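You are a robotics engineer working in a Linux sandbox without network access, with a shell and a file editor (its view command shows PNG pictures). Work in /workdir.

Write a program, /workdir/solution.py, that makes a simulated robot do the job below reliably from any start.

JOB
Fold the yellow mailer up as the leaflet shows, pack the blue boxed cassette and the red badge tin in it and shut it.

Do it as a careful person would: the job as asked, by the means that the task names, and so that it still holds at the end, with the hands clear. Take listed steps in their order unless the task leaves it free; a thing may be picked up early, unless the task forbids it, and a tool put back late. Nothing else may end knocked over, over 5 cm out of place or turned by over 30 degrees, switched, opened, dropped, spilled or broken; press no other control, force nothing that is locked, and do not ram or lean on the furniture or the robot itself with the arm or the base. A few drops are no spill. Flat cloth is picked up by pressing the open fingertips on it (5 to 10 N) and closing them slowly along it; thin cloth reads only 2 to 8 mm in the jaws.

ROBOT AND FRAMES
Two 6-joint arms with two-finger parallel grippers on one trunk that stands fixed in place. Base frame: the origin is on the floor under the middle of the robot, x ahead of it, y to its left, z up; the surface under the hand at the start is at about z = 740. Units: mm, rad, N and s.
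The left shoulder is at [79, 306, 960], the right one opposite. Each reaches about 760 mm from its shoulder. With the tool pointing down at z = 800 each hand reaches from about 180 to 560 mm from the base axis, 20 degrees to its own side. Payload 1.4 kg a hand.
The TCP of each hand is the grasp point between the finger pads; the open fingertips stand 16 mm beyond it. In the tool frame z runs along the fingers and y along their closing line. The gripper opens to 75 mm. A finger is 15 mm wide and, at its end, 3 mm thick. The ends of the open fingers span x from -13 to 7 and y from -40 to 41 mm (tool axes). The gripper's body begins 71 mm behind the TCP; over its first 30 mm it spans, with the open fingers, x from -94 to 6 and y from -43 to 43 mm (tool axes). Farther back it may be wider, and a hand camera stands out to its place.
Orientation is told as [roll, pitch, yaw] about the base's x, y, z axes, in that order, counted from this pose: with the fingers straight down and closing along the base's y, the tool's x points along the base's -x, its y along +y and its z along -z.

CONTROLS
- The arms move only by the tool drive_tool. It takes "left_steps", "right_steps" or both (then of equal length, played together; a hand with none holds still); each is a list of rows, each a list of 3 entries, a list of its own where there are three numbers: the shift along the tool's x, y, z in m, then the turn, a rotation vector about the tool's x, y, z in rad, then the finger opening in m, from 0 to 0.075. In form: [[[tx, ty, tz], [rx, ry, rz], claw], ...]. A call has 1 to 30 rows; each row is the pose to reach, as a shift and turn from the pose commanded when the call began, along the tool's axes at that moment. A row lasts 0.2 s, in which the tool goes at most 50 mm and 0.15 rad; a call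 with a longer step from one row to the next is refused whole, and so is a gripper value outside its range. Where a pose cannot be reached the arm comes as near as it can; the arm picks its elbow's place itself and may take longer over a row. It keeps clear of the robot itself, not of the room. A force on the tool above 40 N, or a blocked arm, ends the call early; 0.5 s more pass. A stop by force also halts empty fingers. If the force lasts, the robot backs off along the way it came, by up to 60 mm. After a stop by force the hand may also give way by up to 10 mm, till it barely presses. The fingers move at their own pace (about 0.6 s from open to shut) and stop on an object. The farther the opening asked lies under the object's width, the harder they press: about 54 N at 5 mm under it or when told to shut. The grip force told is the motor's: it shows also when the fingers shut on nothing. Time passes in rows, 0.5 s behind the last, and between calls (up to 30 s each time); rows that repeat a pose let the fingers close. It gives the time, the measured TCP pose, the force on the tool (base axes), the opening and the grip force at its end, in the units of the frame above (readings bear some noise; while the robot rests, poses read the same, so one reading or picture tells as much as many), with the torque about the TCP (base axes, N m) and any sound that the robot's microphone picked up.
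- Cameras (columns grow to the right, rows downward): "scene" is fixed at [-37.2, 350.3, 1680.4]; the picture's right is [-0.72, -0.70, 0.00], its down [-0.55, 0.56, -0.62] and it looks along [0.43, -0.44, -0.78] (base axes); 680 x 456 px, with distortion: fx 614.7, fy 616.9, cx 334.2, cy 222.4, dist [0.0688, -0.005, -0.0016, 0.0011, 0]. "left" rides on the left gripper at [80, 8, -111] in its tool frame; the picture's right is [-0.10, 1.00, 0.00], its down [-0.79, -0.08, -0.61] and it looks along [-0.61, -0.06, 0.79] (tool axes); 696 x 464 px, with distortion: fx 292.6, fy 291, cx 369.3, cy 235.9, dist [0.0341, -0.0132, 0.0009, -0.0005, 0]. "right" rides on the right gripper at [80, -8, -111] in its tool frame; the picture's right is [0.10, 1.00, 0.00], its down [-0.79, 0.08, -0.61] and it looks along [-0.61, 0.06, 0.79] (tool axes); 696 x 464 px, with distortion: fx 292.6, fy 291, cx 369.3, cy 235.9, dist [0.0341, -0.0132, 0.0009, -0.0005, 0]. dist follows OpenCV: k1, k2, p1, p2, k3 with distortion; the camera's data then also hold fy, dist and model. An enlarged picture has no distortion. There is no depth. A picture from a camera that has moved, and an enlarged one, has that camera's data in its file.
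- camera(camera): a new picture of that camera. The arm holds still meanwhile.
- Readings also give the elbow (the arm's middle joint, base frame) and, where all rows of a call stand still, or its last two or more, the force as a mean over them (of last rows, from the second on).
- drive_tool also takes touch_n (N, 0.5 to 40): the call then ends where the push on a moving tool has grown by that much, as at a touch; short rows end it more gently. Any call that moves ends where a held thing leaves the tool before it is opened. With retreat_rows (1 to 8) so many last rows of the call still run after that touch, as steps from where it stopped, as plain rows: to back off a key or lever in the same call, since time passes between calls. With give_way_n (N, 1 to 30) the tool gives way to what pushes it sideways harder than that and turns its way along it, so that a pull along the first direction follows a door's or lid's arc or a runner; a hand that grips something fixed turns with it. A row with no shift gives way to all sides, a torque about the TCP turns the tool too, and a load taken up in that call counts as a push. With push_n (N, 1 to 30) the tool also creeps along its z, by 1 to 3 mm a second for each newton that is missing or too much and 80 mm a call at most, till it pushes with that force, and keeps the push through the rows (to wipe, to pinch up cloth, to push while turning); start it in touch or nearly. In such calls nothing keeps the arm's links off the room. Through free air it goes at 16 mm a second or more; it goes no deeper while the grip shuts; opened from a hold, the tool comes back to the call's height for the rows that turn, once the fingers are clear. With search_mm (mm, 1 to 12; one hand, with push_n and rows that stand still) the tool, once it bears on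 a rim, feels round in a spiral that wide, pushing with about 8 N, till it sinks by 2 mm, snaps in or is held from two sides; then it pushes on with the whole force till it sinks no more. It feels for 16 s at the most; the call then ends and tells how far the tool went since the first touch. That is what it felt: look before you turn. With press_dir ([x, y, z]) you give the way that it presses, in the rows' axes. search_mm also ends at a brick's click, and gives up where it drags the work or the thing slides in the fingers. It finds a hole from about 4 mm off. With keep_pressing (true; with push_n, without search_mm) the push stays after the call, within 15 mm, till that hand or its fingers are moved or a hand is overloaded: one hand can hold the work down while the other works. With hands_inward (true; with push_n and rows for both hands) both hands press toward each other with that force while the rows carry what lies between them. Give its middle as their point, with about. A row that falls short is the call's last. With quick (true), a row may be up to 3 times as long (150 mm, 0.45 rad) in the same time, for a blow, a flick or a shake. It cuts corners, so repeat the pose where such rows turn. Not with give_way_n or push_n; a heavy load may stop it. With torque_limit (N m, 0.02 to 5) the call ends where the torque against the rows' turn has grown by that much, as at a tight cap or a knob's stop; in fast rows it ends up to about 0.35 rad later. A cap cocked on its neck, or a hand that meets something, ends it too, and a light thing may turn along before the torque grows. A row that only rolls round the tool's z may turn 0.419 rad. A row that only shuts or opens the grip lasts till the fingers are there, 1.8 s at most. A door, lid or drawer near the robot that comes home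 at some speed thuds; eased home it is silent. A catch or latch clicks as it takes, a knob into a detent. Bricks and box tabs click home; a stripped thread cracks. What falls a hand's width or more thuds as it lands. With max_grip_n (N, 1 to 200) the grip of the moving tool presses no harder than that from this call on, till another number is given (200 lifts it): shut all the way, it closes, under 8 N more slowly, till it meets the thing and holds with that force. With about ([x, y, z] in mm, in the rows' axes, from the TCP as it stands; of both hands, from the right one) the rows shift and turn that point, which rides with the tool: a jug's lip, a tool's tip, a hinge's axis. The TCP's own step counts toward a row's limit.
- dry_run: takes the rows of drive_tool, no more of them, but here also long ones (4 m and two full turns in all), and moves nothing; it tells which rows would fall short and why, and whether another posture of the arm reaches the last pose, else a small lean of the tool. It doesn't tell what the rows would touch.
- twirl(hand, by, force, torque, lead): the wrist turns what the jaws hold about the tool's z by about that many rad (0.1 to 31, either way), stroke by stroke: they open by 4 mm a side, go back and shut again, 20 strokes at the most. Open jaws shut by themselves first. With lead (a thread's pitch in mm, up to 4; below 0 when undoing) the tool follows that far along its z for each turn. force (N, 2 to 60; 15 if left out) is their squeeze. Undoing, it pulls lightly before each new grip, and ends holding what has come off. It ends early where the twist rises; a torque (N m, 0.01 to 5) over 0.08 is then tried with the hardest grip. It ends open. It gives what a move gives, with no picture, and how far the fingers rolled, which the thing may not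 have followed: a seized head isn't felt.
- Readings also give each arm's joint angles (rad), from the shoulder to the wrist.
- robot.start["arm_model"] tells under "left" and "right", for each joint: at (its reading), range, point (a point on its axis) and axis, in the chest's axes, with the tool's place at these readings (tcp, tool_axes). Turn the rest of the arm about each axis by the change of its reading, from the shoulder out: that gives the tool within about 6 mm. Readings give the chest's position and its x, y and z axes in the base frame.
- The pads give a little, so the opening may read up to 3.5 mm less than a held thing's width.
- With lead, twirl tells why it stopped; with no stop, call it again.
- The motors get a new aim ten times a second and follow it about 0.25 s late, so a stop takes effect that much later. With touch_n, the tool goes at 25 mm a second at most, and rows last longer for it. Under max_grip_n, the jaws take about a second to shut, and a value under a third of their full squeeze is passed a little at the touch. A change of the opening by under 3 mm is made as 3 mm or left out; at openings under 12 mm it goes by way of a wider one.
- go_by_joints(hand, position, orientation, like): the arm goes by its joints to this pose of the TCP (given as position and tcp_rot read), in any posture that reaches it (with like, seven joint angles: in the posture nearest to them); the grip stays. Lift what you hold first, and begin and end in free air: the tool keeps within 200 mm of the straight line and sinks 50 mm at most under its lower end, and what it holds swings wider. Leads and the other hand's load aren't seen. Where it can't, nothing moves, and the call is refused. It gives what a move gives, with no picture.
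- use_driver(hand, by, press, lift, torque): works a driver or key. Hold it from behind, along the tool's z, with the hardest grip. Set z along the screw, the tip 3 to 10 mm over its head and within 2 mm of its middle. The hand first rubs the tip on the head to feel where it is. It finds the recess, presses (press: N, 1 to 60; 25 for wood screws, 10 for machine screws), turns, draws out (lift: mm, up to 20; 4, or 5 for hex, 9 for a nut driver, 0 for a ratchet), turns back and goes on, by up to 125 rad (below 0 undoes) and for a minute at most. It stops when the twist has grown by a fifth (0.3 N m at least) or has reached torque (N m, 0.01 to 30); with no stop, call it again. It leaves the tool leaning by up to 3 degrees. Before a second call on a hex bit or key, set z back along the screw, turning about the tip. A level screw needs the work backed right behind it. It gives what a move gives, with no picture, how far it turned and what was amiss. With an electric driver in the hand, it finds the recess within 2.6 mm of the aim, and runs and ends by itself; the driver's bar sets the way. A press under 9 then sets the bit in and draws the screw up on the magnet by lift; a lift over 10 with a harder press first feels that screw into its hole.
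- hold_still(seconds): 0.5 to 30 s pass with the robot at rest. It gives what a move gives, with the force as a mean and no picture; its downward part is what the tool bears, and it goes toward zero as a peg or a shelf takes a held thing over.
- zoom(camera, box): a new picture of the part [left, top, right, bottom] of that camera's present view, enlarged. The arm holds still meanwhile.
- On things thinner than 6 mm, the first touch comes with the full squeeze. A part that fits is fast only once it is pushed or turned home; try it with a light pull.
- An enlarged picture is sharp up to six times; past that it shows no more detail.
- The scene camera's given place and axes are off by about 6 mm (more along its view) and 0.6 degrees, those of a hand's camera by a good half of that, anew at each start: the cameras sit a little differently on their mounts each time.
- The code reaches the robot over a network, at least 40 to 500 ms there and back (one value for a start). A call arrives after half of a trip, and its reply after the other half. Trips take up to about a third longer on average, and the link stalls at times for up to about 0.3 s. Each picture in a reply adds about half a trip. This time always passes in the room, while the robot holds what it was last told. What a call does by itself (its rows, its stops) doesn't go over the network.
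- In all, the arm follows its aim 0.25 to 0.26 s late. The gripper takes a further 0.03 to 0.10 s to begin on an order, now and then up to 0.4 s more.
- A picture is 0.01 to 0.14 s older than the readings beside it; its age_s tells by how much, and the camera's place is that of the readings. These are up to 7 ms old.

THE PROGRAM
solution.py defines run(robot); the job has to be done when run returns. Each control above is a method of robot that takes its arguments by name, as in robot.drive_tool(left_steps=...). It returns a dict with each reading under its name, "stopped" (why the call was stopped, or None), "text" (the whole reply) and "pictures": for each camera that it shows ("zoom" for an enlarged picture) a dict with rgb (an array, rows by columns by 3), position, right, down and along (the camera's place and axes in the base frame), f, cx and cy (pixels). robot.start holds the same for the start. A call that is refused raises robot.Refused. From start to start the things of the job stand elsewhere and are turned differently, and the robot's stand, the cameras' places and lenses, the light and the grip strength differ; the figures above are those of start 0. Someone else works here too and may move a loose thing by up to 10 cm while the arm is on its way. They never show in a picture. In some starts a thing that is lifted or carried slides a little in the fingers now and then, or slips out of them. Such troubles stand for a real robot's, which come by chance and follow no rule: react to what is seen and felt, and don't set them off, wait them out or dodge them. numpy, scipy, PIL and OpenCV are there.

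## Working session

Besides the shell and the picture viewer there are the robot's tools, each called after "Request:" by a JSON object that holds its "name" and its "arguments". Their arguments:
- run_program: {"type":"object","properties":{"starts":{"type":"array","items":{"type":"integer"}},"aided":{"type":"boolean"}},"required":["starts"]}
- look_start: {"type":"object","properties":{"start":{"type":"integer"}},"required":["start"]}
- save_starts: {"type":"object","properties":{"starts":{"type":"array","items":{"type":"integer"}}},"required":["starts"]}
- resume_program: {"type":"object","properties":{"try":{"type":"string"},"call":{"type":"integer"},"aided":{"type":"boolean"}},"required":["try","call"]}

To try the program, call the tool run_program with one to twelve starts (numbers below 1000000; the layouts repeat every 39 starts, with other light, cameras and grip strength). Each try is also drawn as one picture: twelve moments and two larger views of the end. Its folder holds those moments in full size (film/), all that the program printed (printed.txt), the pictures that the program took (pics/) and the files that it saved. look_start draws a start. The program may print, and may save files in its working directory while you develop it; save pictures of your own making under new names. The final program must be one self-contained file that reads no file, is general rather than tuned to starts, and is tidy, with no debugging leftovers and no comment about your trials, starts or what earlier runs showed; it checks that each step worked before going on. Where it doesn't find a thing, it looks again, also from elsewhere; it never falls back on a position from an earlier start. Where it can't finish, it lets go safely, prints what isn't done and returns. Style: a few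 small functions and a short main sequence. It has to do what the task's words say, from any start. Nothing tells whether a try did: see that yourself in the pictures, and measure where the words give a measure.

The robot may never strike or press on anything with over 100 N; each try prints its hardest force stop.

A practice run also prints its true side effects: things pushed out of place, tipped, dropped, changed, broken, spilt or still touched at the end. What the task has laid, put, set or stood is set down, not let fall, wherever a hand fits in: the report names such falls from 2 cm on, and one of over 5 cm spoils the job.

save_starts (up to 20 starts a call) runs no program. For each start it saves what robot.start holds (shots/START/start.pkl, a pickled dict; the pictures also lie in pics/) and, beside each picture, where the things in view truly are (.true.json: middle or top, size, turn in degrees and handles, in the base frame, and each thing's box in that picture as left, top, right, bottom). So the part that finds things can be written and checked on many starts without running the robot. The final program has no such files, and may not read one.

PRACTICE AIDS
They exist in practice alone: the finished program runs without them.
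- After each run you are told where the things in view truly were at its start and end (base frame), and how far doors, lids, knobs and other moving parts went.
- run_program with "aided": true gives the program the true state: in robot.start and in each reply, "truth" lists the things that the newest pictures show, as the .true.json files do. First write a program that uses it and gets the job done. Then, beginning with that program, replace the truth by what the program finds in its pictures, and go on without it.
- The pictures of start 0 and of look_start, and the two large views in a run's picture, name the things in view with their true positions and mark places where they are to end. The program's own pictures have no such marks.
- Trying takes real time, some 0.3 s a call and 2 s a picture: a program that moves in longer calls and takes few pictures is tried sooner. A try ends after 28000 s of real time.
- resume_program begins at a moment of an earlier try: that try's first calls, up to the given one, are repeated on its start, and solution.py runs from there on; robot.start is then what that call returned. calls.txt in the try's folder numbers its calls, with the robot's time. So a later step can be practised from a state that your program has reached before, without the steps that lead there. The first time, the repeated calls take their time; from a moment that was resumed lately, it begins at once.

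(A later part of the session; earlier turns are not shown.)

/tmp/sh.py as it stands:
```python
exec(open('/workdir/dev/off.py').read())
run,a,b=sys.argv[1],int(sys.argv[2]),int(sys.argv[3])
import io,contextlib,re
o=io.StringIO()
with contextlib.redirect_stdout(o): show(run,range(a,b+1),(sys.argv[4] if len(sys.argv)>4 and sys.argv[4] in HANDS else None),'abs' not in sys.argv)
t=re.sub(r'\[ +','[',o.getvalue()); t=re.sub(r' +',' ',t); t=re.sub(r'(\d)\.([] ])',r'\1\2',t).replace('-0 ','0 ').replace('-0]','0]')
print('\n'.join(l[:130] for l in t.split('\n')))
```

```bash
cd /workdir && python3 /tmp/sh.py 063:14 381 393 left; python3 /tmp/sh.py 063:6 366 376 left; grep -n "" runs/063_start14/calls.txt | sed -n '391,392p' | cut -c1-600; python3 /tmp/sh.py 063:0 410 428 left; ./lg 063:0 "turning in the right" 170 | head -14
```

```text
381 l tips [3 79 7 3 82 7] lead [-7 0 -13] [0 1 -1] F [-5 5 18] 
382 l tips [3 79 7 3 82 7] lead [-7 1 -13] [0 1 -1] F [-2 1 17] 15 
385 l tips [4 80 7 4 83 7] lead [-7 1 -13] [0 1 -1] F [-2 1 18] 
386 l tips [4 80 7 4 83 7] lead [-7 1 -12] [0 1 -1] F [-2 1 16] 
387 l tips [4 80 7 4 83 7] lead [-7 1 -12] [0 1 -1] F [-3 1 17] 
388 l tips [4 80 7 4 83 7] lead [-7 1 -12] [0 1 -1] F [-3 1 17] 
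389 l tips [4 80 7 4 83 7] lead [-7 1 -12] [0 1 -1] F [-3 1 18] 
390 l tips [4 81 7 4 83 7] lead [-7 1 -12] [0 1 -1] F [-3 2 17] 
391 l tips [5 75 7 5 87 7] lead [0 0 0] [0 0 0] F [2 -2 -1] 15 stopped in row 1 (left hand): the force on the tool passed its limi
392 l tips [5 76 7 5 87 7] lead [0 -1 0] [0 0 0] F [-5 6 2] 

366 l tips [5 79 8 5 82 8] lead [-13 -2 -14] [-1 2 -2] F [-5 1 19] 
367 l tips [6 79 9 6 82 9] lead [-13 -2 -14] [-1 3 -2] F [-3 1 17] 15 
370 l tips [-2 79 9 -2 81 9] lead [-13 -3 -14] [-1 2 -2] F [-4 1 16] 
371 l tips [-2 79 9 -2 81 9] lead [-13 -3 -14] [-1 2 -2] F [-3 0 16] 
372 l tips [-2 79 9 -2 81 9] lead [-13 -3 -14] [-1 2 -2] F [-3 0 16] 
373 l tips [-1 80 9 -1 83 9] lead [-14 -4 -14] [-1 3 -2] F [-2 1 17] 
374 l tips [-1 74 4 -2 90 5] lead [-14 -4 -9] [-1 2 -1] F [-7 6 18] 15 
375 l tips [-1 74 4 -2 90 5] lead [-14 -4 -9] [-1 2 -1] F [-6 5 17] 

391:391 673.3 s drive_tool
392:392 676.2 s drive_tool
410 l tips [-38 155 71 -38 155 71] lead [1 -3 5] [-1 -1 -1] F [4 -4 -3] 
411 l tips [-32 140 179 -33 204 140] lead [-12 7 0] [1 3 -1] F [0 -1 -2] 
412 l tips [-1 52 129 1 110 116] lead [18 -1 1] [0 -3 2] F [-6 8 0] 
413 l tips [22 56 21 21 116 22] lead [-4 -6 0] [-1 1 -1] F [-9 11 2] 
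414 l tips [21 54 22 20 114 23] lead [-5 -7 0] [-1 1 -1] F [-7 9 2] 
415 l tips [20 52 21 19 112 22] lead [-4 -7 0] [-1 1 -1] F [-7 8 1] 
416 l tips [19 52 22 18 112 22] lead [-4 -8 0] [-1 1 -1] F [-6 8 2] 
417 l tips [20 80 22 20 82 22] lead [-5 -7 0] [-1 1 -1] F [-3 5 2] 
418 l tips [20 82 6 20 85 6] lead [-6 -9 -12] [-1 1 -2] F [-1 -3 17] 
419 l tips [21 72 8 20 96 8] lead [-6 -10 -4] [-2 2 -2] F [4 -4 8] 
420 l tips [-15 75 11 -15 98 12] lead [-3 -12 7] [-3 1 -1] F [8 -11 -3] 
421 l tips [-11 80 16 -11 82 16] lead [-7 -7 2] [-1 1 -1] F [7 -10 1] 
422 l tips [-11 84 7 -12 88 7] lead [-6 -12 -13] [-2 1 -1] F [-4 4 20] 
423 l tips [-12 76 7 -13 100 8] lead [-5 -14 -4] [-3 1 -1] F [1 -2 9] 
424 l tips [3 70 13 3 95 14] lead [-7 -8 1] [-1 1 -2] F [-9 12 1] 
425 l tips [2 81 10 2 83 10] lead [-5 -8 4] [-1 1 -2] F [1 -2 0] 
426 l tips [2 82 5 2 85 6] lead [-6 -9 -11] [-1 1 -2] F [-7 10 17] 
427 l tips [2 82 6 2 85 6] lead [-6 -9 -12] [-1 1 -2] F [-7 9 18] 15 

[382] STEP turning in the right ears t=690.2
[388] look r [93] 0s box [386 -219 -92] err [-1 1 -1] feL 92/66!
[394] bent r tips [-35 -47 20 -35 -47 20] lead [-0 2 3] F [2 -2 -2] gap 0.0 front=84 feR=162 beR=-17 feL=60
[397] look r [89] 0s box [388 -219 -91] err [-1 2 -0] feR 94/97 feL 92/60!
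[404] bent r tips [35 -47 19 35 -47 19] lead [2 -2 -0] F [-2 -0 2] gap 0.0 front=84 feR=99 beR=151 feL=60
[407] look r [90] 1s box [392 -221 -91] err [3 1 -0] beR 88/89 feL 92/60!
[411] STEP rolling the right wall t=762.3
[428] nipped l tips [2 82 6 2 85 6] lead [-6 -9 -12] F [-7 9 18] gap 2.7 front=85 back=86 feL=83 beL=84
[429] look r [82] 0s box [394 -224 -84] err [-1 1 -0] front 86/85 back 85/86 feL 82/83
[436] over r tips [-15 -71 78 -15 -71 78] lead [3 2 0] F [5 -9 -1] gap 0.0 feR=106 beR=107 outR=92 topR=13 innR=47 beL=84
[439] ironed r tips [-8 -32 47 -8 -32 47] lead [-4 -22 22] F [-2 -8 29] gap 0.0 feR=105 beR=106 outR=92 topR=82 innR=26 beL=84
[444] raised r tips [8 -94 42 6 -66 67] lead [-9 15 5] F [4 -12 -1] gap 37.3 feR=119 beR=120 outR=92 topR=47 innR=31 outL=10
[446] bent r tips [10 -102 14 9 -71 39] lead [-12 21 7] F [1 -8 5] gap 39.4 feR=119 beR=120 outR=92 topR=47 innR=31
 [449] row 15 (right hand): FORCE 42 N | 
```

```bash
cd /workdir; ls; wc -l dev/*.py; cat build.sh; cat dev/head.py dev/a_geom.py
```

```text
bak
build.sh
dev
lg
montage.py
pics
runs
shots
solution.py
start0
   225 dev/a_geom.py
   400 dev/b_vision.py
    20 dev/base0.py
   159 dev/c_rig.py
   473 dev/d_fold.py
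   196 dev/dbg.py
   309 dev/e_pack.py
   111 dev/f_main.py
    64 dev/flat.py
     5 dev/head.py
    28 dev/kin.py
    85 dev/mock.py
    45 dev/off.py
     7 dev/rect.py
    39 dev/x1.py
    48 dev/x2.py
    18 dev/x3.py
    18 dev/x4.py
    15 dev/x5.py
    10 dev/x6.py
    28 dev/x_common.py
  2303 total
#!/bin/bash
# build.sh ['python lines']  -> development build;  build.sh final -> final build
cd /workdir
if [ "$1" = final ]; then
  cat dev/head.py dev/a_geom.py dev/b_vision.py dev/c_rig.py dev/d_fold.py dev/e_pack.py dev/f_main.py | grep -v -E '^\s*(watch\(|trace\(|self\.shares)' > solution.py
else
  (cat dev/a_geom.py dev/b_vision.py dev/c_rig.py dev/d_fold.py dev/e_pack.py dev/f_main.py dev/dbg.py; echo; echo "$1") > solution.py
fi
python3 -c "import ast;ast.parse(open('solution.py').read())"; python3 -m pyflakes solution.py 2>/dev/null | head
"""Folds a roll-end mailer, packs the cassette and the badge tin in it, and shuts it.

A model of the mailer's panels is fitted to the cameras' pictures, together with the errors of the arms and the
cameras. Each step works from that model, checks its result, and is tried again where it failed.
"""
import cv2
import numpy as np
from scipy.ndimage import map_coordinates
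from scipy.optimize import minimize
from scipy.spatial.transform import Rotation

X, Y, Z = np.eye(3)
TABLE = 740.0
HALF_CARD = 1.4


class Failed(Exception):
    """A step could not be done."""


# ---------------------------------------------------------------- frames (4 x 4; mm, degrees)

def unit(v):
    return np.asarray(v, float) / np.linalg.norm(v)


def frame(rot=None, pos=(0, 0, 0)):
    t = np.eye(4)
    t[:3, :3] = np.eye(3) if rot is None else rot
    t[:3, 3] = pos
    return t


def shift(x=0, y=0, z=0):
    return frame(pos=(x, y, z))


def turn(axis, angle, about=(0, 0, 0)):
    rot = cv2.Rodrigues(np.asarray(axis, float) * np.radians(angle))[0]
    return frame(rot, about - rot @ about)


def twist(v):
    """The small move given by a shift (mm) and a rotation vector (degrees)."""
    return frame(cv2.Rodrigues(np.radians(v[3:]))[0], v[:3])


def inv(t):
    return frame(t[:3, :3].T, -t[:3, :3].T @ t[:3, 3])


def carry(t, points):
    return np.asarray(points, float) @ t[:3, :3].T + t[:3, 3]


def rotvec(t):
    return Rotation.from_matrix(t[:3, :3]).as_rotvec(degrees=True)


def apart(a, b):
    """Distance and angle between two frames."""
    return np.linalg.norm(a[:3, 3] - b[:3, 3]), np.linalg.norm(rotvec(inv(a) @ b))


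def block(xs, ys, zs):
    return np.array([(x, y, z) for x in xs for y in ys for z in zs], float)


def polar(radius, angle):
    return radius * np.array([np.cos(np.radians(angle)), np.sin(np.radians(angle))])


def between(a, b, part):
    d = inv(a) @ b
    return a @ twist(np.r_[d[:3, 3], rotvec(d)] * part)


# ---------------------------------------------------------------- the mailer's die cut

def mirrored(half):
    return half + [(-x, y) for x, y in half[::-1] if x]


def die_cut():
    """Panel name -> parent, point on its crease, the crease's axis, outline in the flat blank.

    The blank's x runs along the box to its right, y toward the lid. Outlines run anticlockwise.
    """
    notch = [(11, -115.5), (10, -111), (7.7, -107.6), (4.4, -105.3), (0, -104.4)][::-1]
    panels = {
        'base': (None, (0, 0), X, mirrored([(83.2, -54), (83.2, 54)])),
        'front': ('base', (0, -54), -X, mirrored(notch + [(80, -115.5), (80, -54)])),
        'back': ('base', (0, 54), X, mirrored([(80, 54), (80, 114.8)])),
        'lid': ('back', (0, 114.8), X, mirrored([(72, 114.8), (72, 219.5)])),
        'tuck': ('lid', (0, 219.5), X, mirrored([(68, 219.5), (68, 250), (66.5, 260.2), (62, 268),
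                                                 (56.4, 272), (50, 274.5), (42, 275.2)]))}
    ear = [(80, 58), (126.3, 58), (130, 62), (130, 97.8), (105, 112), (80, 113.3)]
    wing = [(72, 117.5), (81, 119), (88.6, 122), (98, 128.2), (109.2, 139.6), (121.5, 156.8),
            (124.6, 162.3), (124.5, 195), (72, 213.4)]
    sides = {'front ear': ('front', 80, [(x, -y) for x, y in ear[::-1]]),
             'back ear': ('back', 80, ear),
             'wing': ('lid', 72, wing),
             'outer': ('base', 83.2, [(83.2, -55.6), (144.4, -55.6), (144.4, 55.6), (83.2, 55.6)]),
             'top': ('outer', 144.4, [(144.4, -52), (151, -52), (151, 52), (144.4, 52)]),
             'inner': ('top', 151, [(151, -51.8), (210.5, -48.6), (210.5, 48.6), (151, 51.8)])}
    for s in (1, -1):
        for name, (parent, x, outline) in sides.items():
            panels[name, s] = ((parent, s) if parent in sides else parent, (s * x, 0), -s * Y,
                               [(s * u, v) for u, v in outline[::s]])
    return {name: (parent, np.array([*point, 0.0]), axis, np.array(outline, float))
            for name, (parent, point, axis, outline) in panels.items()}


PANELS = die_cut()
NAMES = list(PANELS)


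def branch(name):
    """The numbers of a panel and of all that hang on it."""
    return [NAMES.index(name)] + [k for child in NAMES if PANELS[child][0] == name for k in branch(child)]


BRANCHES = {name: branch(name) for name in NAMES}
OUTLINES = {name: np.pad(panel[3], ((0, 0), (0, 1))) for name, panel in PANELS.items()}
SLOTS = [np.array([(x - 2.7, y - 11.6), (x - 2.7, y + 11.6), (x + 2.7, y + 11.6), (x + 2.7, y - 11.6)])
         for x in (-77, 77) for y in (-28.5, 28.5)]


def panel_map():
    """Which panel lies where in the flat blank: 2 cells a millimetre, -1 for none."""
    cells = np.full((1200, 1200), -1, np.int16)
    for k, (*_, outline) in enumerate(PANELS.values()):
        cv2.fillPoly(cells, [np.round(outline * 2 + 600).astype(np.int32)], k)
    return cells


PANEL_MAP = panel_map()


def panel_at(points):
    cell = np.clip(np.nan_to_num(points[..., :2]) * 2 + 600.5, 0, 1199).astype(int)
    return PANEL_MAP[cell[..., 1], cell[..., 0]]


CARD_POINTS = np.array([(x, y, 0.0) for x in range(-203, 210, 14) for y in range(-108, 275, 14)])
CARD_POINTS = CARD_POINTS[panel_at(CARD_POINTS) >= 0]
CARD_OWNER = panel_at(CARD_POINTS)


def edge_samples():
    """Points along the panels' edges, their outward normals, their panels, and the panels beyond."""
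    found = []
    outlines = [(k, p[3]) for k, p in enumerate(PANELS.values())] + [(0, slot) for slot in SLOTS]
    for k, outline in outlines:
        for a, b in zip(outline, np.roll(outline, -1, 0)):
            count = int(np.linalg.norm(b - a) / 5 + 0.3)
            normal = unit([b[1] - a[1], a[0] - b[0], 0])
            found += [(np.r_[a + (b - a) * (i + 0.5) / count, 0], normal, k) for i in range(count)]
    points, normals, owner = map(np.array, zip(*found))
    beyond = panel_at(points + normals)
    return points, normals, owner, np.where(beyond == owner, -1, beyond)


EDGE_POINTS, EDGE_NORMALS, EDGE_OWNER, EDGE_BEYOND = edge_samples()


def folded(base, angles):
    """Each panel's frame, which takes points of the flat blank to where they are now."""
    frames = {'base': base}
    for name, angle in zip(NAMES[1:], angles):
        parent, point, axis, _ = PANELS[name]
        frames[name] = frames[parent] @ turn(axis, angle, point)
    return frames


# ---------------------------------------------------------------- arms

TOOL_DOWN = np.diag([-1.0, 1.0, -1.0])
JOINTS = [0, 1, 3, 4, 5, 6]
TIP = 15.5


def read_pose(reply, hand):
    rot = Rotation.from_euler('xyz', reply[hand + '_tcp_rot']).as_matrix() @ TOOL_DOWN
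    return frame(rot, reply[hand + '_position'])


def hand_hulls(gap):
    """Convex pieces of a hand in its tool frame: two fingers, the body, the wrist, the camera."""
    finger = np.array([(7, 0, 16), (7, 3, 16), (-4, 0, 16), (-4, 3, 16), (7, 0, -71), (7, 25, -71),
                       (7, 25, -58), (-78, 0, -58), (-78, 25, -58), (-95, 0, -71), (-95, 25, -71)], float)
    return [(finger + (0, gap / 2, 0)) * (1, s, 1) for s in (1, -1)] + [
        block((-95, 7), (-45, 45), (-101, -61)), block((-76, -12), (-32, 32), (-260, -101)),
        block((62, 102), (-24, 24), (-135, -95)), block((-12, 70), (-12, 12), (-135, -112))]


class Chain:
    """One arm's kinematics; angles in degrees."""

    def __init__(self, model, chest):
        self.zero = np.degrees(model['at'])[JOINTS]
        self.limits = np.degrees(model['range'])[JOINTS].T
        self.points = np.array(model['point'])[JOINTS] + chest
        self.axes = np.array([unit(model['axis'][j]) for j in JOINTS])
        rot = Rotation.from_matrix(np.transpose(model['tool_axes'])).as_matrix()
        self.tool = frame(rot, np.add(model['tcp'], chest))

    def links(self, q):
        frames = [np.eye(4)]
        for axis, angle, point in zip(self.axes, q - self.zero, self.points):
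            frames.append(frames[-1] @ turn(axis, angle, point))
        return frames[1:]

    def pose(self, q):
        return self.links(q)[-1] @ self.tool

    def solve(self, goal, q):
        """Joint angles that reach a pose, sought from q on, and by how much they miss it."""
        for _ in range(40):
            links = self.links(q)
            now = links[-1] @ self.tool
            error = np.r_[(goal[:3, 3] - now[:3, 3]) / 4, rotvec(goal @ inv(now))]
            if abs(error).max() < 0.005:
                break
            axes = np.array([t[:3, :3] @ a for t, a in zip(links, self.axes)])
            arms = now[:3, 3] - np.array([carry(t, p) for t, p in zip(links, self.points)])
            jac = np.hstack([np.radians(np.cross(axes, arms)) / 4, axes]).T
            step = np.linalg.solve(jac.T @ jac + 1e-3 * np.eye(6), jac.T @ error)
            q = np.clip(q + step * min(1, 25 / abs(step).max()), *self.limits)
        return q, abs(error).max()
```

```bash
cd /workdir; cat dev/d_fold.py
```

```text
# ---------------------------------------------------------------- basic handling

REACH_OF_TIP = 4.5
PIVOT, CORNER_PIVOT = (0, 45, 0), (55, -10, 0)


def behind(radius, angle):
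    """Where a fingertip is, seen along a crease, that holds a panel at this angle."""
    return polar(radius, angle) + polar(REACH_OF_TIP, angle - 90)


def stand_back(rig, *hands, out=180, height=160):
    """Takes hands to where they are out of the way and see the mailer."""
    spot = shift(*rig.world.box()[:3, 3])
    rig.swing(**{h: (pose_at(spot, h, (-40, out, height), lean=30, pitch=height / 4 - 35), 75) for h in hands})


def survey(rig, *cameras, moved=(5, 5, 2)):
    """Looks at the mailer, which may have moved by about so much (mm, mm, degrees)."""
    rig.world.doubt(np.arange(3), moved)
    if not rig.look(*cameras):
        raise Failed('the mailer does not look as it should')


def raised(hand, pose, height):
    """A pose above another. The higher it is, the more it leans toward the shoulder: the wrist needs that."""
    tip = carry(pose, (0, 0, TIP))
    axis = np.cross(Z, (60, 300 * SIDE[hand], 0) - tip)
    return shift(z=height) @ turn(unit(axis), height * np.interp(np.linalg.norm(axis), (250, 350), (0, 0.14)), tip) @ pose


def come_down(rig, hand, pose, opening, height=90):
    """Brings a hand from above to just over a pose."""
    rig.swing(**{hand: (raised(hand, pose, height), opening)})
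    rig.move(speed=30, rest=2, **{hand: shift(z=8) @ pose})
    rig.settle(hand, shift(z=8) @ pose)


def bear_down(rig, hand, force, **options):
    """Presses the fingertips on flat card, which also tells their true height."""
    rig.press(hand, force, **options)
    rig.world.touched(hand, rig.joints[hand], rig.gaps[hand], TABLE + 2 * HALF_CARD - force / 20)


def hold_down(rig, hand, pose, opening, force=22, height=90):
    come_down(rig, hand, pose, opening, height)
    bear_down(rig, hand, force, keep_pressing=True)


def let_up(rig, *hands, height=100):
    rig.move(speed=35, rest=1, **{h: raised(h, rig.aim(h), height) for h in hands})
    for hand in hands:
        rig.rebase(hand)


def follow(rig, move, *hands):
    """Takes note of a move of the mailer and looks where it has got to."""
    box = move @ rig.world.box()
    rig.world.doubt(np.arange(3), (12, 12, 6), (*box[:2, 3], rotvec(box)[2]))
    stand_back(rig, *hands)
    survey(rig, *hands)


def touching(hand, point):
    """The pose with the fingertips at a point, as upright as the reach allows."""
    lean = np.interp(-SIDE[hand] * point[1], (-100, 180), (0, 34))
    return pose_at(shift(*point), hand, (0, 0, 0), lean=lean, pitch=np.interp(point[0], (370, 600), (0, 32)))


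def shove(rig, hand, force, points, **options):
    """Slides pressed fingertips through points, and then eases their sideways pull."""
    aim = carry(rig.aim(hand), (1.5, 0, TIP))
    for point in [*points, points[-1], points[-1]]:
        to_go = (point - rig.tip(hand)) * (1, 1, 0)
        if np.linalg.norm(to_go) > 6:
            aim = np.maximum(aim + to_go, (300, -600, 0))
            rig.press(hand, force, touching(hand, aim), rest=1, speed=20)
    rig.press(hand, 6, touching(hand, np.r_[rig.tip(hand)[:2], aim[2]]), rest=1, **options)


def plan_turn(box, pivot, by, hand):
    """Where on the blank's rim a fingertip pulls it farthest about the pivot, and by how much."""
    rim, side = (EDGE_BEYOND < 0) & (EDGE_OWNER > 0), SIDE[hand]
    points = carry(box, EDGE_POINTS[rim] + 4 * EDGE_NORMALS[rim]) - HALF_CARD * Z
    radii = np.linalg.norm(points - pivot, axis=1)
    outward = (points - pivot) / radii[:, None]
    ways = side * np.cross(Z, outward)
    squareness = -np.sum(ways * (EDGE_NORMALS[rim] @ box[:3, :3].T), 1)

    def on_card(ahead, out):
        return panel_at(carry(inv(box), points + ahead * ways + out * outward)) >= 0
    usable = (radii > 110) & (squareness > 0.33)
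    for out in (-8, 0, 8):
        usable &= ~on_card(-14, out) & np.any([on_card(ahead, out) for ahead in (8, 16, 24, 32, 40)], 0)
    angles = np.linspace(0, by, 19)
    x, y, _ = np.array([carry(turn(Z, a, pivot), points) for a in angles]).T
    within = (x > max(310, pivot[0] - 90)) & (side * (y - pivot[1]) > 55) & (np.hypot(x - 60, y - 300 * side) < 560)
    steps = within.cumprod(1).sum(1) * usable
    best = np.argmax((steps - 1).clip(0) * (radii + 300) * squareness)
    if steps[best] < 2:
        raise Failed('no edge of the blank can be reached')
    return points[best], radii[best], angles[steps[best] - 1]


def turn_blank(rig, hand, by):
    """Turns the flat blank about the other hand's fingertips by pulling on its rim."""
    pivot = rig.tip(OTHER[hand])
    point, radius, by = plan_turn(rig.world.box(), pivot, by, hand)

    def place(angle, lead):
        return carry(turn(Z, angle + SIDE[hand] * np.degrees(lead / radius), pivot), point)
    come_down(rig, hand, touching(hand, place(0, -14)), 0, 70)
    rig.press(hand, 6)
    rig.world.touched(hand, rig.joints[hand], 0, TABLE - 0.3)
    trace('turn', by, 'at', carry(inv(rig.world.box()), point))
    shove(rig, hand, 6, [place(a, 9) for a in np.linspace(0, by, 2 + int(abs(by) / 18))[1:]])
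    let_up(rig, hand, height=70)
    return turn(Z, by, pivot)


def drag_blank(rig, hand, by):
    shove(rig, hand, 10, [rig.tip(hand) + by + 5 * unit(by)], keep_pressing=True)
    return shift(*by)


def slide_blank(rig, goal):
    """Brings the flat blank to a place: one hand drags it and is the pivot about which the other turns it."""
    holder = None
    for _ in range(18):
        now = rig.world.box()
        by = rotvec(goal @ inv(now))[2]
        pivot = carry(now, CORNER_PIVOT if by < -105 else PIVOT)
        off = carry(goal, PIVOT) - pivot
        distance = np.linalg.norm(off)
        if distance < 18 and abs(by) < 7:
            return let_up(rig, holder) if holder else None
        hand = 'left' if by <= -7 or distance > 90 else 'right' if by >= 7 else holder or 'left'
        if hand == holder and np.linalg.norm((rig.tip(hand) - pivot)[:2]) < 40:
            move = drag_blank(rig, hand, off) if distance >= 18 else turn_blank(rig, OTHER[hand], by)
            follow(rig, move, OTHER[hand])
            continue
        if holder:
            let_up(rig, holder, height=70)
        stand_back(rig, OTHER[hand])
        hold_down(rig, hand, touching(hand, pivot), 0, 7, 70)
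        survey(rig, OTHER[hand])
        holder = hand
    raise Failed('the blank does not follow the fingers')


def is_at(rig, goal, within=(20, 8)):
    return all(np.less(apart(rig.world.box(), goal), within))


def turn_box(rig, goal):
    """Takes the mailer by its upright front wall to a new place."""
    if is_at(rig, goal):
        return
    now, tilt = rig.world.box(), 90 - rig.world.angle('front')
    out, height = polar(42, 90 - tilt)
    grip = pose_at(now @ turn(Z, 180), 'right', (-35, -54 - out, height), lean=-tilt)
    stand_back(rig, 'left', out=350)
    come_down(rig, 'right', grip, 40, 200)
    rig.move(rest=6, max_grip_n=30, right=(grip, 0))
    by, middle = rotvec(goal @ inv(now))[2], now[:3, 3]
    moves = [shift(*(goal[:3, 3] - middle) * part + 2 * Z) @ turn(Z, by * part, middle) for part in np.linspace(0, 1, 7)]
    rig.move(speed=15, rest=1, right=[m @ grip for m in moves] + [goal @ inv(now) @ grip])
    rig.move(rest=3, right=(rig.aim('right'), 40))
    rig.move(right=raised('right', rig.aim('right'), 100))
    follow(rig, goal @ inv(now), *HANDS)
    if not is_at(rig, goal, (30, 10)):
        raise Failed('the mailer slipped from the fingers')


def pinch_up(rig, name, ahead, roll=50):
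    """Gives a flat flap a first bend: one fingertip presses inside its crease, the other lifts its edge."""
    hand, world = 'right', rig.world
    _, crease, axis, outline = PANELS[name]
    outward = np.cross(Z, axis)
    width = (outline @ outward[:2]).max() - crease @ outward

    def pinch(angle, opening):
        spot = rig.spot()
        inside = carry(inv(spot) @ world.box(), crease - 8 * outward)[1] * SIDE[hand]
        return pose_at(spot, hand, (ahead, inside, HALF_CARD), lean=-np.sign(inside) * angle,
                       finger=-np.sign(inside) * opening / 2)
    rig.swing(**{hand: (raised(hand, pinch(-2.4, 75), 60), 75)})
    survey(rig, hand, moved=(2, 2, 0.5))
    come_down(rig, hand, pinch(-2.4, 75), 75, 25)
    lag = rig.aim(hand) @ inv(pinch(-2.4, 75))
    rig.press(hand, 20, rest=8)
    rig.move(rest=8, max_grip_n=14, **{hand: (lag @ pinch(-2.4, width + 8), width - 12)})
    rig.press(hand, 20, [lag @ pinch(a, width + 8) for a in (-1.8, -1.2, -0.6, 0, 0.5, 1, 2, 3, 5, 8)], rest=0)
    rig.press(hand, 20, [lag @ pinch(a, width + 6) for a in np.linspace(14, roll, 7)], rest=0)
    rig.move(rest=3, **{hand: (shift(z=10) @ lag @ pinch(roll, 75), 75)})
    rig.move(**{hand: [shift(z=45) @ lag @ pinch(roll / 2, 75), raised(hand, lag @ pinch(0, 75), 80)]})
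    rig.rebase(hand)
    world.expect(name, max(20, world.angle(name)), 10)
    survey(rig, hand)


def lift_flaps(rig, goal, flaps):
    """With the blank at a place, gives flaps (name: how far ahead they are pinched) a first bend."""
    for name, ahead in flaps.items():
        for _ in range(5):
            if rig.world.angle(name) > 18:
                break
            if not is_at(rig, goal, (30, 10)):
                slide_blank(rig, goal)
            stand_back(rig, 'left', out=400 if ('inner', 1) in flaps else 300)
            pinch_up(rig, name, ahead)
        if rig.world.angle(name) <= 18:
            raise Failed('a flap does not come up')


# ---------------------------------------------------------------- front and back walls

def bend_wall(rig, name, hand, angle):
    """Pushes the front or the back wall over to an angle while the other hand holds the base down."""
    world, holder = rig.world, OTHER[hand]
    stand_back(rig, *HANDS, height=160 if name == 'back' else 240)
    if name == 'back':
        hold_down(rig, holder, pose_at(rig.spot(), holder, (-30, 18, 0), lean=25), 0, 18)
    else:
        come_down(rig, holder, pose_at(rig.spot(), holder, (-30, -12, 30)), 0, 210)
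        rig.move(rest=1, **{holder: pose_at(rig.spot(), holder, (-30, 15, 8))})
        bear_down(rig, holder, 18, keep_pressing=True)
    survey(rig, hand, moved=(8, 8, 2))
    spot, now = rig.spot(), world.angle(name)

    def tip(place):
        return pose_at(spot, hand, (-30, 54 + place[0], place[1]), lean=50)

    def push(*places, speed=14):
        rig.move(speed=speed, rest=1, **{hand: [tip(p) for p in places]})

    def begin_at(place):
        rig.swing(**{hand: (raised(hand, tip(np.add(place, (20, 0))), 50), 0)})
        rig.move(**{hand: tip(place)})
        rig.settle(hand, tip(place))
    if name == 'front':
        begin_at((72, 11) if now < 45 else behind(50, now - 25))
        push((50, 11) if now < 45 else behind(50, now), behind(48, max(now, 40)))
    else:
        begin_at((235, 9))
        if now < 20:
            arc = [polar(r, a) for r, a in ((178, 32), (176, 50), (173, 70), (170, 95))]
            push((205, 9), (198, 45), (172, 50), *arc)
            push(*arc[::-1], (200, 70), (200, 14), speed=30)
        push((100, 14), behind(50, 35), behind(50, 60))
    push(*[behind(50, a) for a in np.linspace(80, angle, 6)])
    rig.settle(hand, tip(behind(50, angle)), gain=1)
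    rig.wait(20)
    watch(rig, 'bent', hand)
    push(*[behind(50, a) for a in np.linspace(angle, 65, 6)[1:]], (90, 50), speed=20)
    world.expect(name, 0.67 * angle - 12, 6)
    for side in (1, -1):
        world.expect((name + ' ear', side), -15, 12)
    if name == 'back':
        world.expect('lid', -12, 10)
        world.doubt(2 + NAMES.index('tuck'), 8)
    else:
        rig.move(**{holder: pose_at(spot, holder, (-30, -12, 40))})
    let_up(rig, holder, height=100 if name == 'back' else 200)
    stand_back(rig, *HANDS, height=240)
    survey(rig, *HANDS)


def set_crease(rig, name, bend, angle, least, aim):
    """Bends a crease further and further till it stays beyond the least angle by itself."""
    for _ in range(3):
        if rig.world.angle(name) > least:
            return
        bend(angle)
        if rig.world.angle(name) > 45:
            angle = min(angle + (aim - rig.world.angle(name)) / 0.7, 172)
    if rig.world.angle(name) <= least:
        raise Failed('a crease springs back')


def raise_wall(rig, name, hand):
    set_crease(rig, name, lambda angle: bend_wall(rig, name, hand, angle), 152, 79, 86)


# ---------------------------------------------------------------- ears and side walls

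MAILER_SIDE = {'left': -1, 'right': 1}


def hold_base(rig, hand):
    hold_down(rig, hand, pose_at(rig.spot(), hand, (-20, 8, 0), lean=25, pitch=15), 0, 18, 100)


def release_base(rig, hand):
    let_up(rig, hand, height=100)
    rig.move(speed=40, **{hand: shift(y=130 * SIDE[hand]) @ rig.aim(hand)})
    stand_back(rig, hand)


def bend_ear(rig, hand, wall, angle):
    """Turns an ear in to an angle with the closed fingers."""
    spot, end = rig.spot(), 1 if wall == 'back' else -1
    name = (wall + ' ear', MAILER_SIDE[hand])

    def tip(radius, turned, height=20):
        out, inward = behind(radius, turned)
        swung = np.interp(turned, (70, 135), (0, 1)) * (end > 0)
        return pose_at(spot, hand, (end * (56 - inward), 80 + out, height), lean=47 - 3 * swung,
                       pitch=22 * (end > 0) * (1 - swung), yaw=-50 * swung)
    first, clear = rig.world.angle(name) - 35, 60 if end > 0 else 45
    rig.swing(**{hand: (shift(y=SIDE[hand] * 70) @ tip(clear, first, 70), 0)})
    rig.move(**{hand: tip(clear, first, 11)})
    rig.move(speed=12, rest=1, **{hand: [tip(np.interp(a, (20, 70), (42, 38)), a, np.interp(a, (20, 70), (11, 20)))
                                         for a in np.linspace(first + 20, angle, 9)]})
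    rig.settle(hand, tip(38, angle), gain=1)
    rig.wait(12)
    watch(rig, 'bent', hand)
    rig.move(speed=14, **{hand: [tip(34, 135, 24), tip(30, 110, 32), tip(30, 85, 40), tip(30, 60, 48),
                                 shift(y=SIDE[hand] * 60) @ tip(45, 50, 80)]})
    rig.world.expect(name, 0.63 * angle - 10, 12)
    rig.world.doubt(2 + NAMES.index(wall), 3)
    stand_back(rig, hand)
    survey(rig, hand, moved=(3, 3, 2))


def fold_ears(rig, hand):
    ears = {wall: (wall + ' ear', MAILER_SIDE[hand]) for wall in ('front', 'back')}
    if min(map(rig.world.angle, ears.values())) > 62:
        return
    hold_base(rig, OTHER[hand])
    survey(rig, hand)
    for wall, name in ears.items():
        set_crease(rig, name, lambda angle: bend_ear(rig, hand, wall, angle), 155, 62, 85)
    release_base(rig, OTHER[hand])


def hold_ears(rig, hand):
    """Nips the ears of one side and slides down them, which draws the back and the front wall upright."""
    starts = [pose_at(rig.spot(), hand, (ahead, 80, height), pitch=22) for ahead, height in ((18, 22), (-14, 18), (0, 14))]
    come_down(rig, hand, shift(z=-8) @ starts[0], 60, 110)
    lag = rig.aim(hand) @ inv(starts[0])
    for k, start in enumerate(starts):
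        if k:
            rig.move(rest=2, **{hand: [shift(z=10) @ rig.aim(hand), (shift(z=10) @ rig.aim(hand), 24)]})
            rig.move(speed=12, rest=1, **{hand: lag @ start})
        rig.move(rest=7, max_grip_n=15, **{hand: (lag @ start, 0)})
        rig.move(speed=4, rest=2, **{hand: shift(z=TABLE - 4 - carry(start, (0, 0, TIP))[2]) @ lag @ start})
    rig.press(hand, 15, keep_pressing=True)
    watch(rig, 'nipped', hand)
    for name in ('front', 'back', ('front ear', MAILER_SIDE[hand]), ('back ear', MAILER_SIDE[hand])):
        rig.world.expect(name, 89, 5)
    survey(rig, OTHER[hand], moved=(5, 5, 2))


# The inner fingertip's distance from the middle and its height, the hand's lean, and its opening.
LIFT = [(220, 8, 45, 0), (176, 6, 50, 0), (152, 6, 55, 0), (149, 20, 57, 0), (134, 30, 60, 0), (118, 37, 62, 0),
        (102, 44, 64, 0), (84, 47, 65, 0)]
OVER = [(87, 56, 65, 0), (87, 86, 65, 0), (76, 84, 65, 0), (69, 78, 65, 0)]
WIPE = [(60, 75, 60, 0), (54, 68, 44, 0)]
AWAY = [(70, 92, 55, 0), (130, 100, 45, 0), (180, 50, 45, 0)]
CREASE = [(65, 81, 65, 38), (51, 73, 45, 38), (51, 58, 45, 37), (52, 47, 45, 39)]
ROLL = [(51, 32, 30, 34), (51, 16, 14, 33), (51, 0, 2, 33)]
SQUEEZE = [(69, 11, 0, 16), (76, 8, 0, 8.5), (76, -2, 0, 8.5)]


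def along_strip(rig, hand, rows, pitch):
    return [(pose_at(rig.spot(), hand, (pitch / 1.5 - 19, out, height), lean=lean, pitch=pitch, finger=-opening / 2), opening)
            for out, height, lean, opening in rows]


def lift_strip(rig, hand):
    lift = along_strip(rig, hand, LIFT, 10)
    rig.swing(**{hand: (raised(hand, lift[0][0], 80), 0)})
    rig.move(**{hand: lift[0]})
    rig.settle(hand, lift[0][0])
    for name, angle in (('outer', 45), ('top', 35), ('inner', 40)):
        rig.world.expect((name, MAILER_SIDE[hand]), max(angle, rig.world.angle((name, MAILER_SIDE[hand]))), 15)
    rig.move(speed=8, **{hand: lift[1:]})


def iron_top(rig, hand):
    """Wipes over the narrow top of a lifted strip, whose outer crease would not bend by itself."""
    over, wipe, away, back = (along_strip(rig, hand, rows, 10) for rows in (OVER, WIPE, AWAY, LIFT[3:]))
    for _ in range(3):
        rig.move(speed=8, rest=1, **{hand: over})
        watch(rig, 'over', hand)
        rig.press(hand, 22, wipe, speed=1.5, rest=30)
        watch(rig, 'ironed', hand)
        _, out, height = carry(inv(rig.spot()), rig.tip(hand))
        rig.rebase(hand)
        rig.move(speed=12, **{hand: away})
        rig.move(speed=8, **{hand: back})
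        if abs(out) < 46 and 25 < height < 58:
            return


def roll_side(rig, hand, loosen=False):
    """Rolls a side strip over the ears: the inner finger folds, the outer one backs the wall."""
    spot, side, holder = rig.spot(), MAILER_SIDE[hand], OTHER[hand]
    crease, roll, squeeze = (along_strip(rig, hand, rows, 25) for rows in (CREASE, ROLL, SQUEEZE))
    lift_strip(rig, hand)
    if loosen:
        rig.press(holder, 15, (rig.aim(holder), 16), rest=4, keep_pressing=True)
    iron_top(rig, hand)
    rig.move(speed=8, **{hand: crease[:2]})
    watch(rig, 'raised', hand)
    rig.move(speed=5, rest=1, **{hand: crease[2:]})
    watch(rig, 'bent', hand)
    rig.press(hand, 12, rest=29)
    rig.rebase(hand)
    rig.clicks = 0
    rig.world.expect(('inner', side), 65, 15)
    rig.move(speed=6, rest=1, **{hand: roll})
    rig.move(speed=2, rest=6, max_grip_n=200, **{hand: squeeze})
    watch(rig, 'squeezed', hand)
    if not 6 < rig.gaps[hand] < 11:
        raise Failed('the inner wall does not come down')
    wall = rig.tip(hand)
    rig.move(rest=3, **{hand: (rig.aim(hand), 30)})
    press_home(rig, hand, shift(*wall[:2], TABLE + 66) @ frame(spot[:3, :3]))
    rig.world.lock('front', 'back', *[(name, side) for name in ('outer', 'top', 'inner', 'front ear', 'back ear')])
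    let_up(rig, hand, height=50)
    stand_back(rig, hand)
    survey(rig, hand, moved=(4, 4, 2))


def press_home(rig, hand, top):
    """Presses on the top of a rolled wall till both of its tabs have clicked into their slots."""
    for ahead in (0, -26, 22):
        pose = pose_at(top, hand, (ahead, 0, 0), pitch=25)
        rig.move(rest=3, **{hand: [shift(z=22) @ pose, (shift(z=22) @ pose, 0)]})
        rig.move(rest=1, **{hand: shift(z=6) @ pose})
        rig.settle(hand, shift(z=6) @ pose, within=1.5)
        rig.press(hand, 20, rest=10)
        watch(rig, f'pressed {rig.clicks}', hand)
        rig.rebase(hand)
        if rig.clicks >= 2:
            return
        rig.move(**{hand: shift(z=22) @ pose})
    raise Failed('the tabs do not click into their slots')


def hold_wall(rig, hand, ahead=-24, height=22):
    """Holds the box by a finished side wall."""
    come_down(rig, hand, pose_at(rig.spot(), hand, (ahead, 80, height), pitch=28), 32, 97 - height)
    rig.move(rest=6, max_grip_n=40, **{hand: (rig.aim(hand), 0)})
    if not 5 < rig.gaps[hand] < 14:
        raise Failed('the fingers missed the wall')
    rig.press(hand, 10, keep_pressing=True)
    survey(rig, OTHER[hand], moved=(4, 4, 2))


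def release_wall(rig, hand):
    rig.move(rest=3, **{hand: (rig.aim(hand), 32)})
    let_up(rig, hand, height=75)
    stand_back(rig, hand)


def roll_right(rig):
    if ('inner', 1) not in rig.world.locked:
        hold_ears(rig, 'left')
        roll_side(rig, 'right', loosen=True)
        let_up(rig, 'left', height=100)
        stand_back(rig, 'left')


def roll_left(rig):
    if ('inner', -1) not in rig.world.locked:
        hold_wall(rig, 'right')
        roll_side(rig, 'left')
        release_wall(rig, 'right')
```

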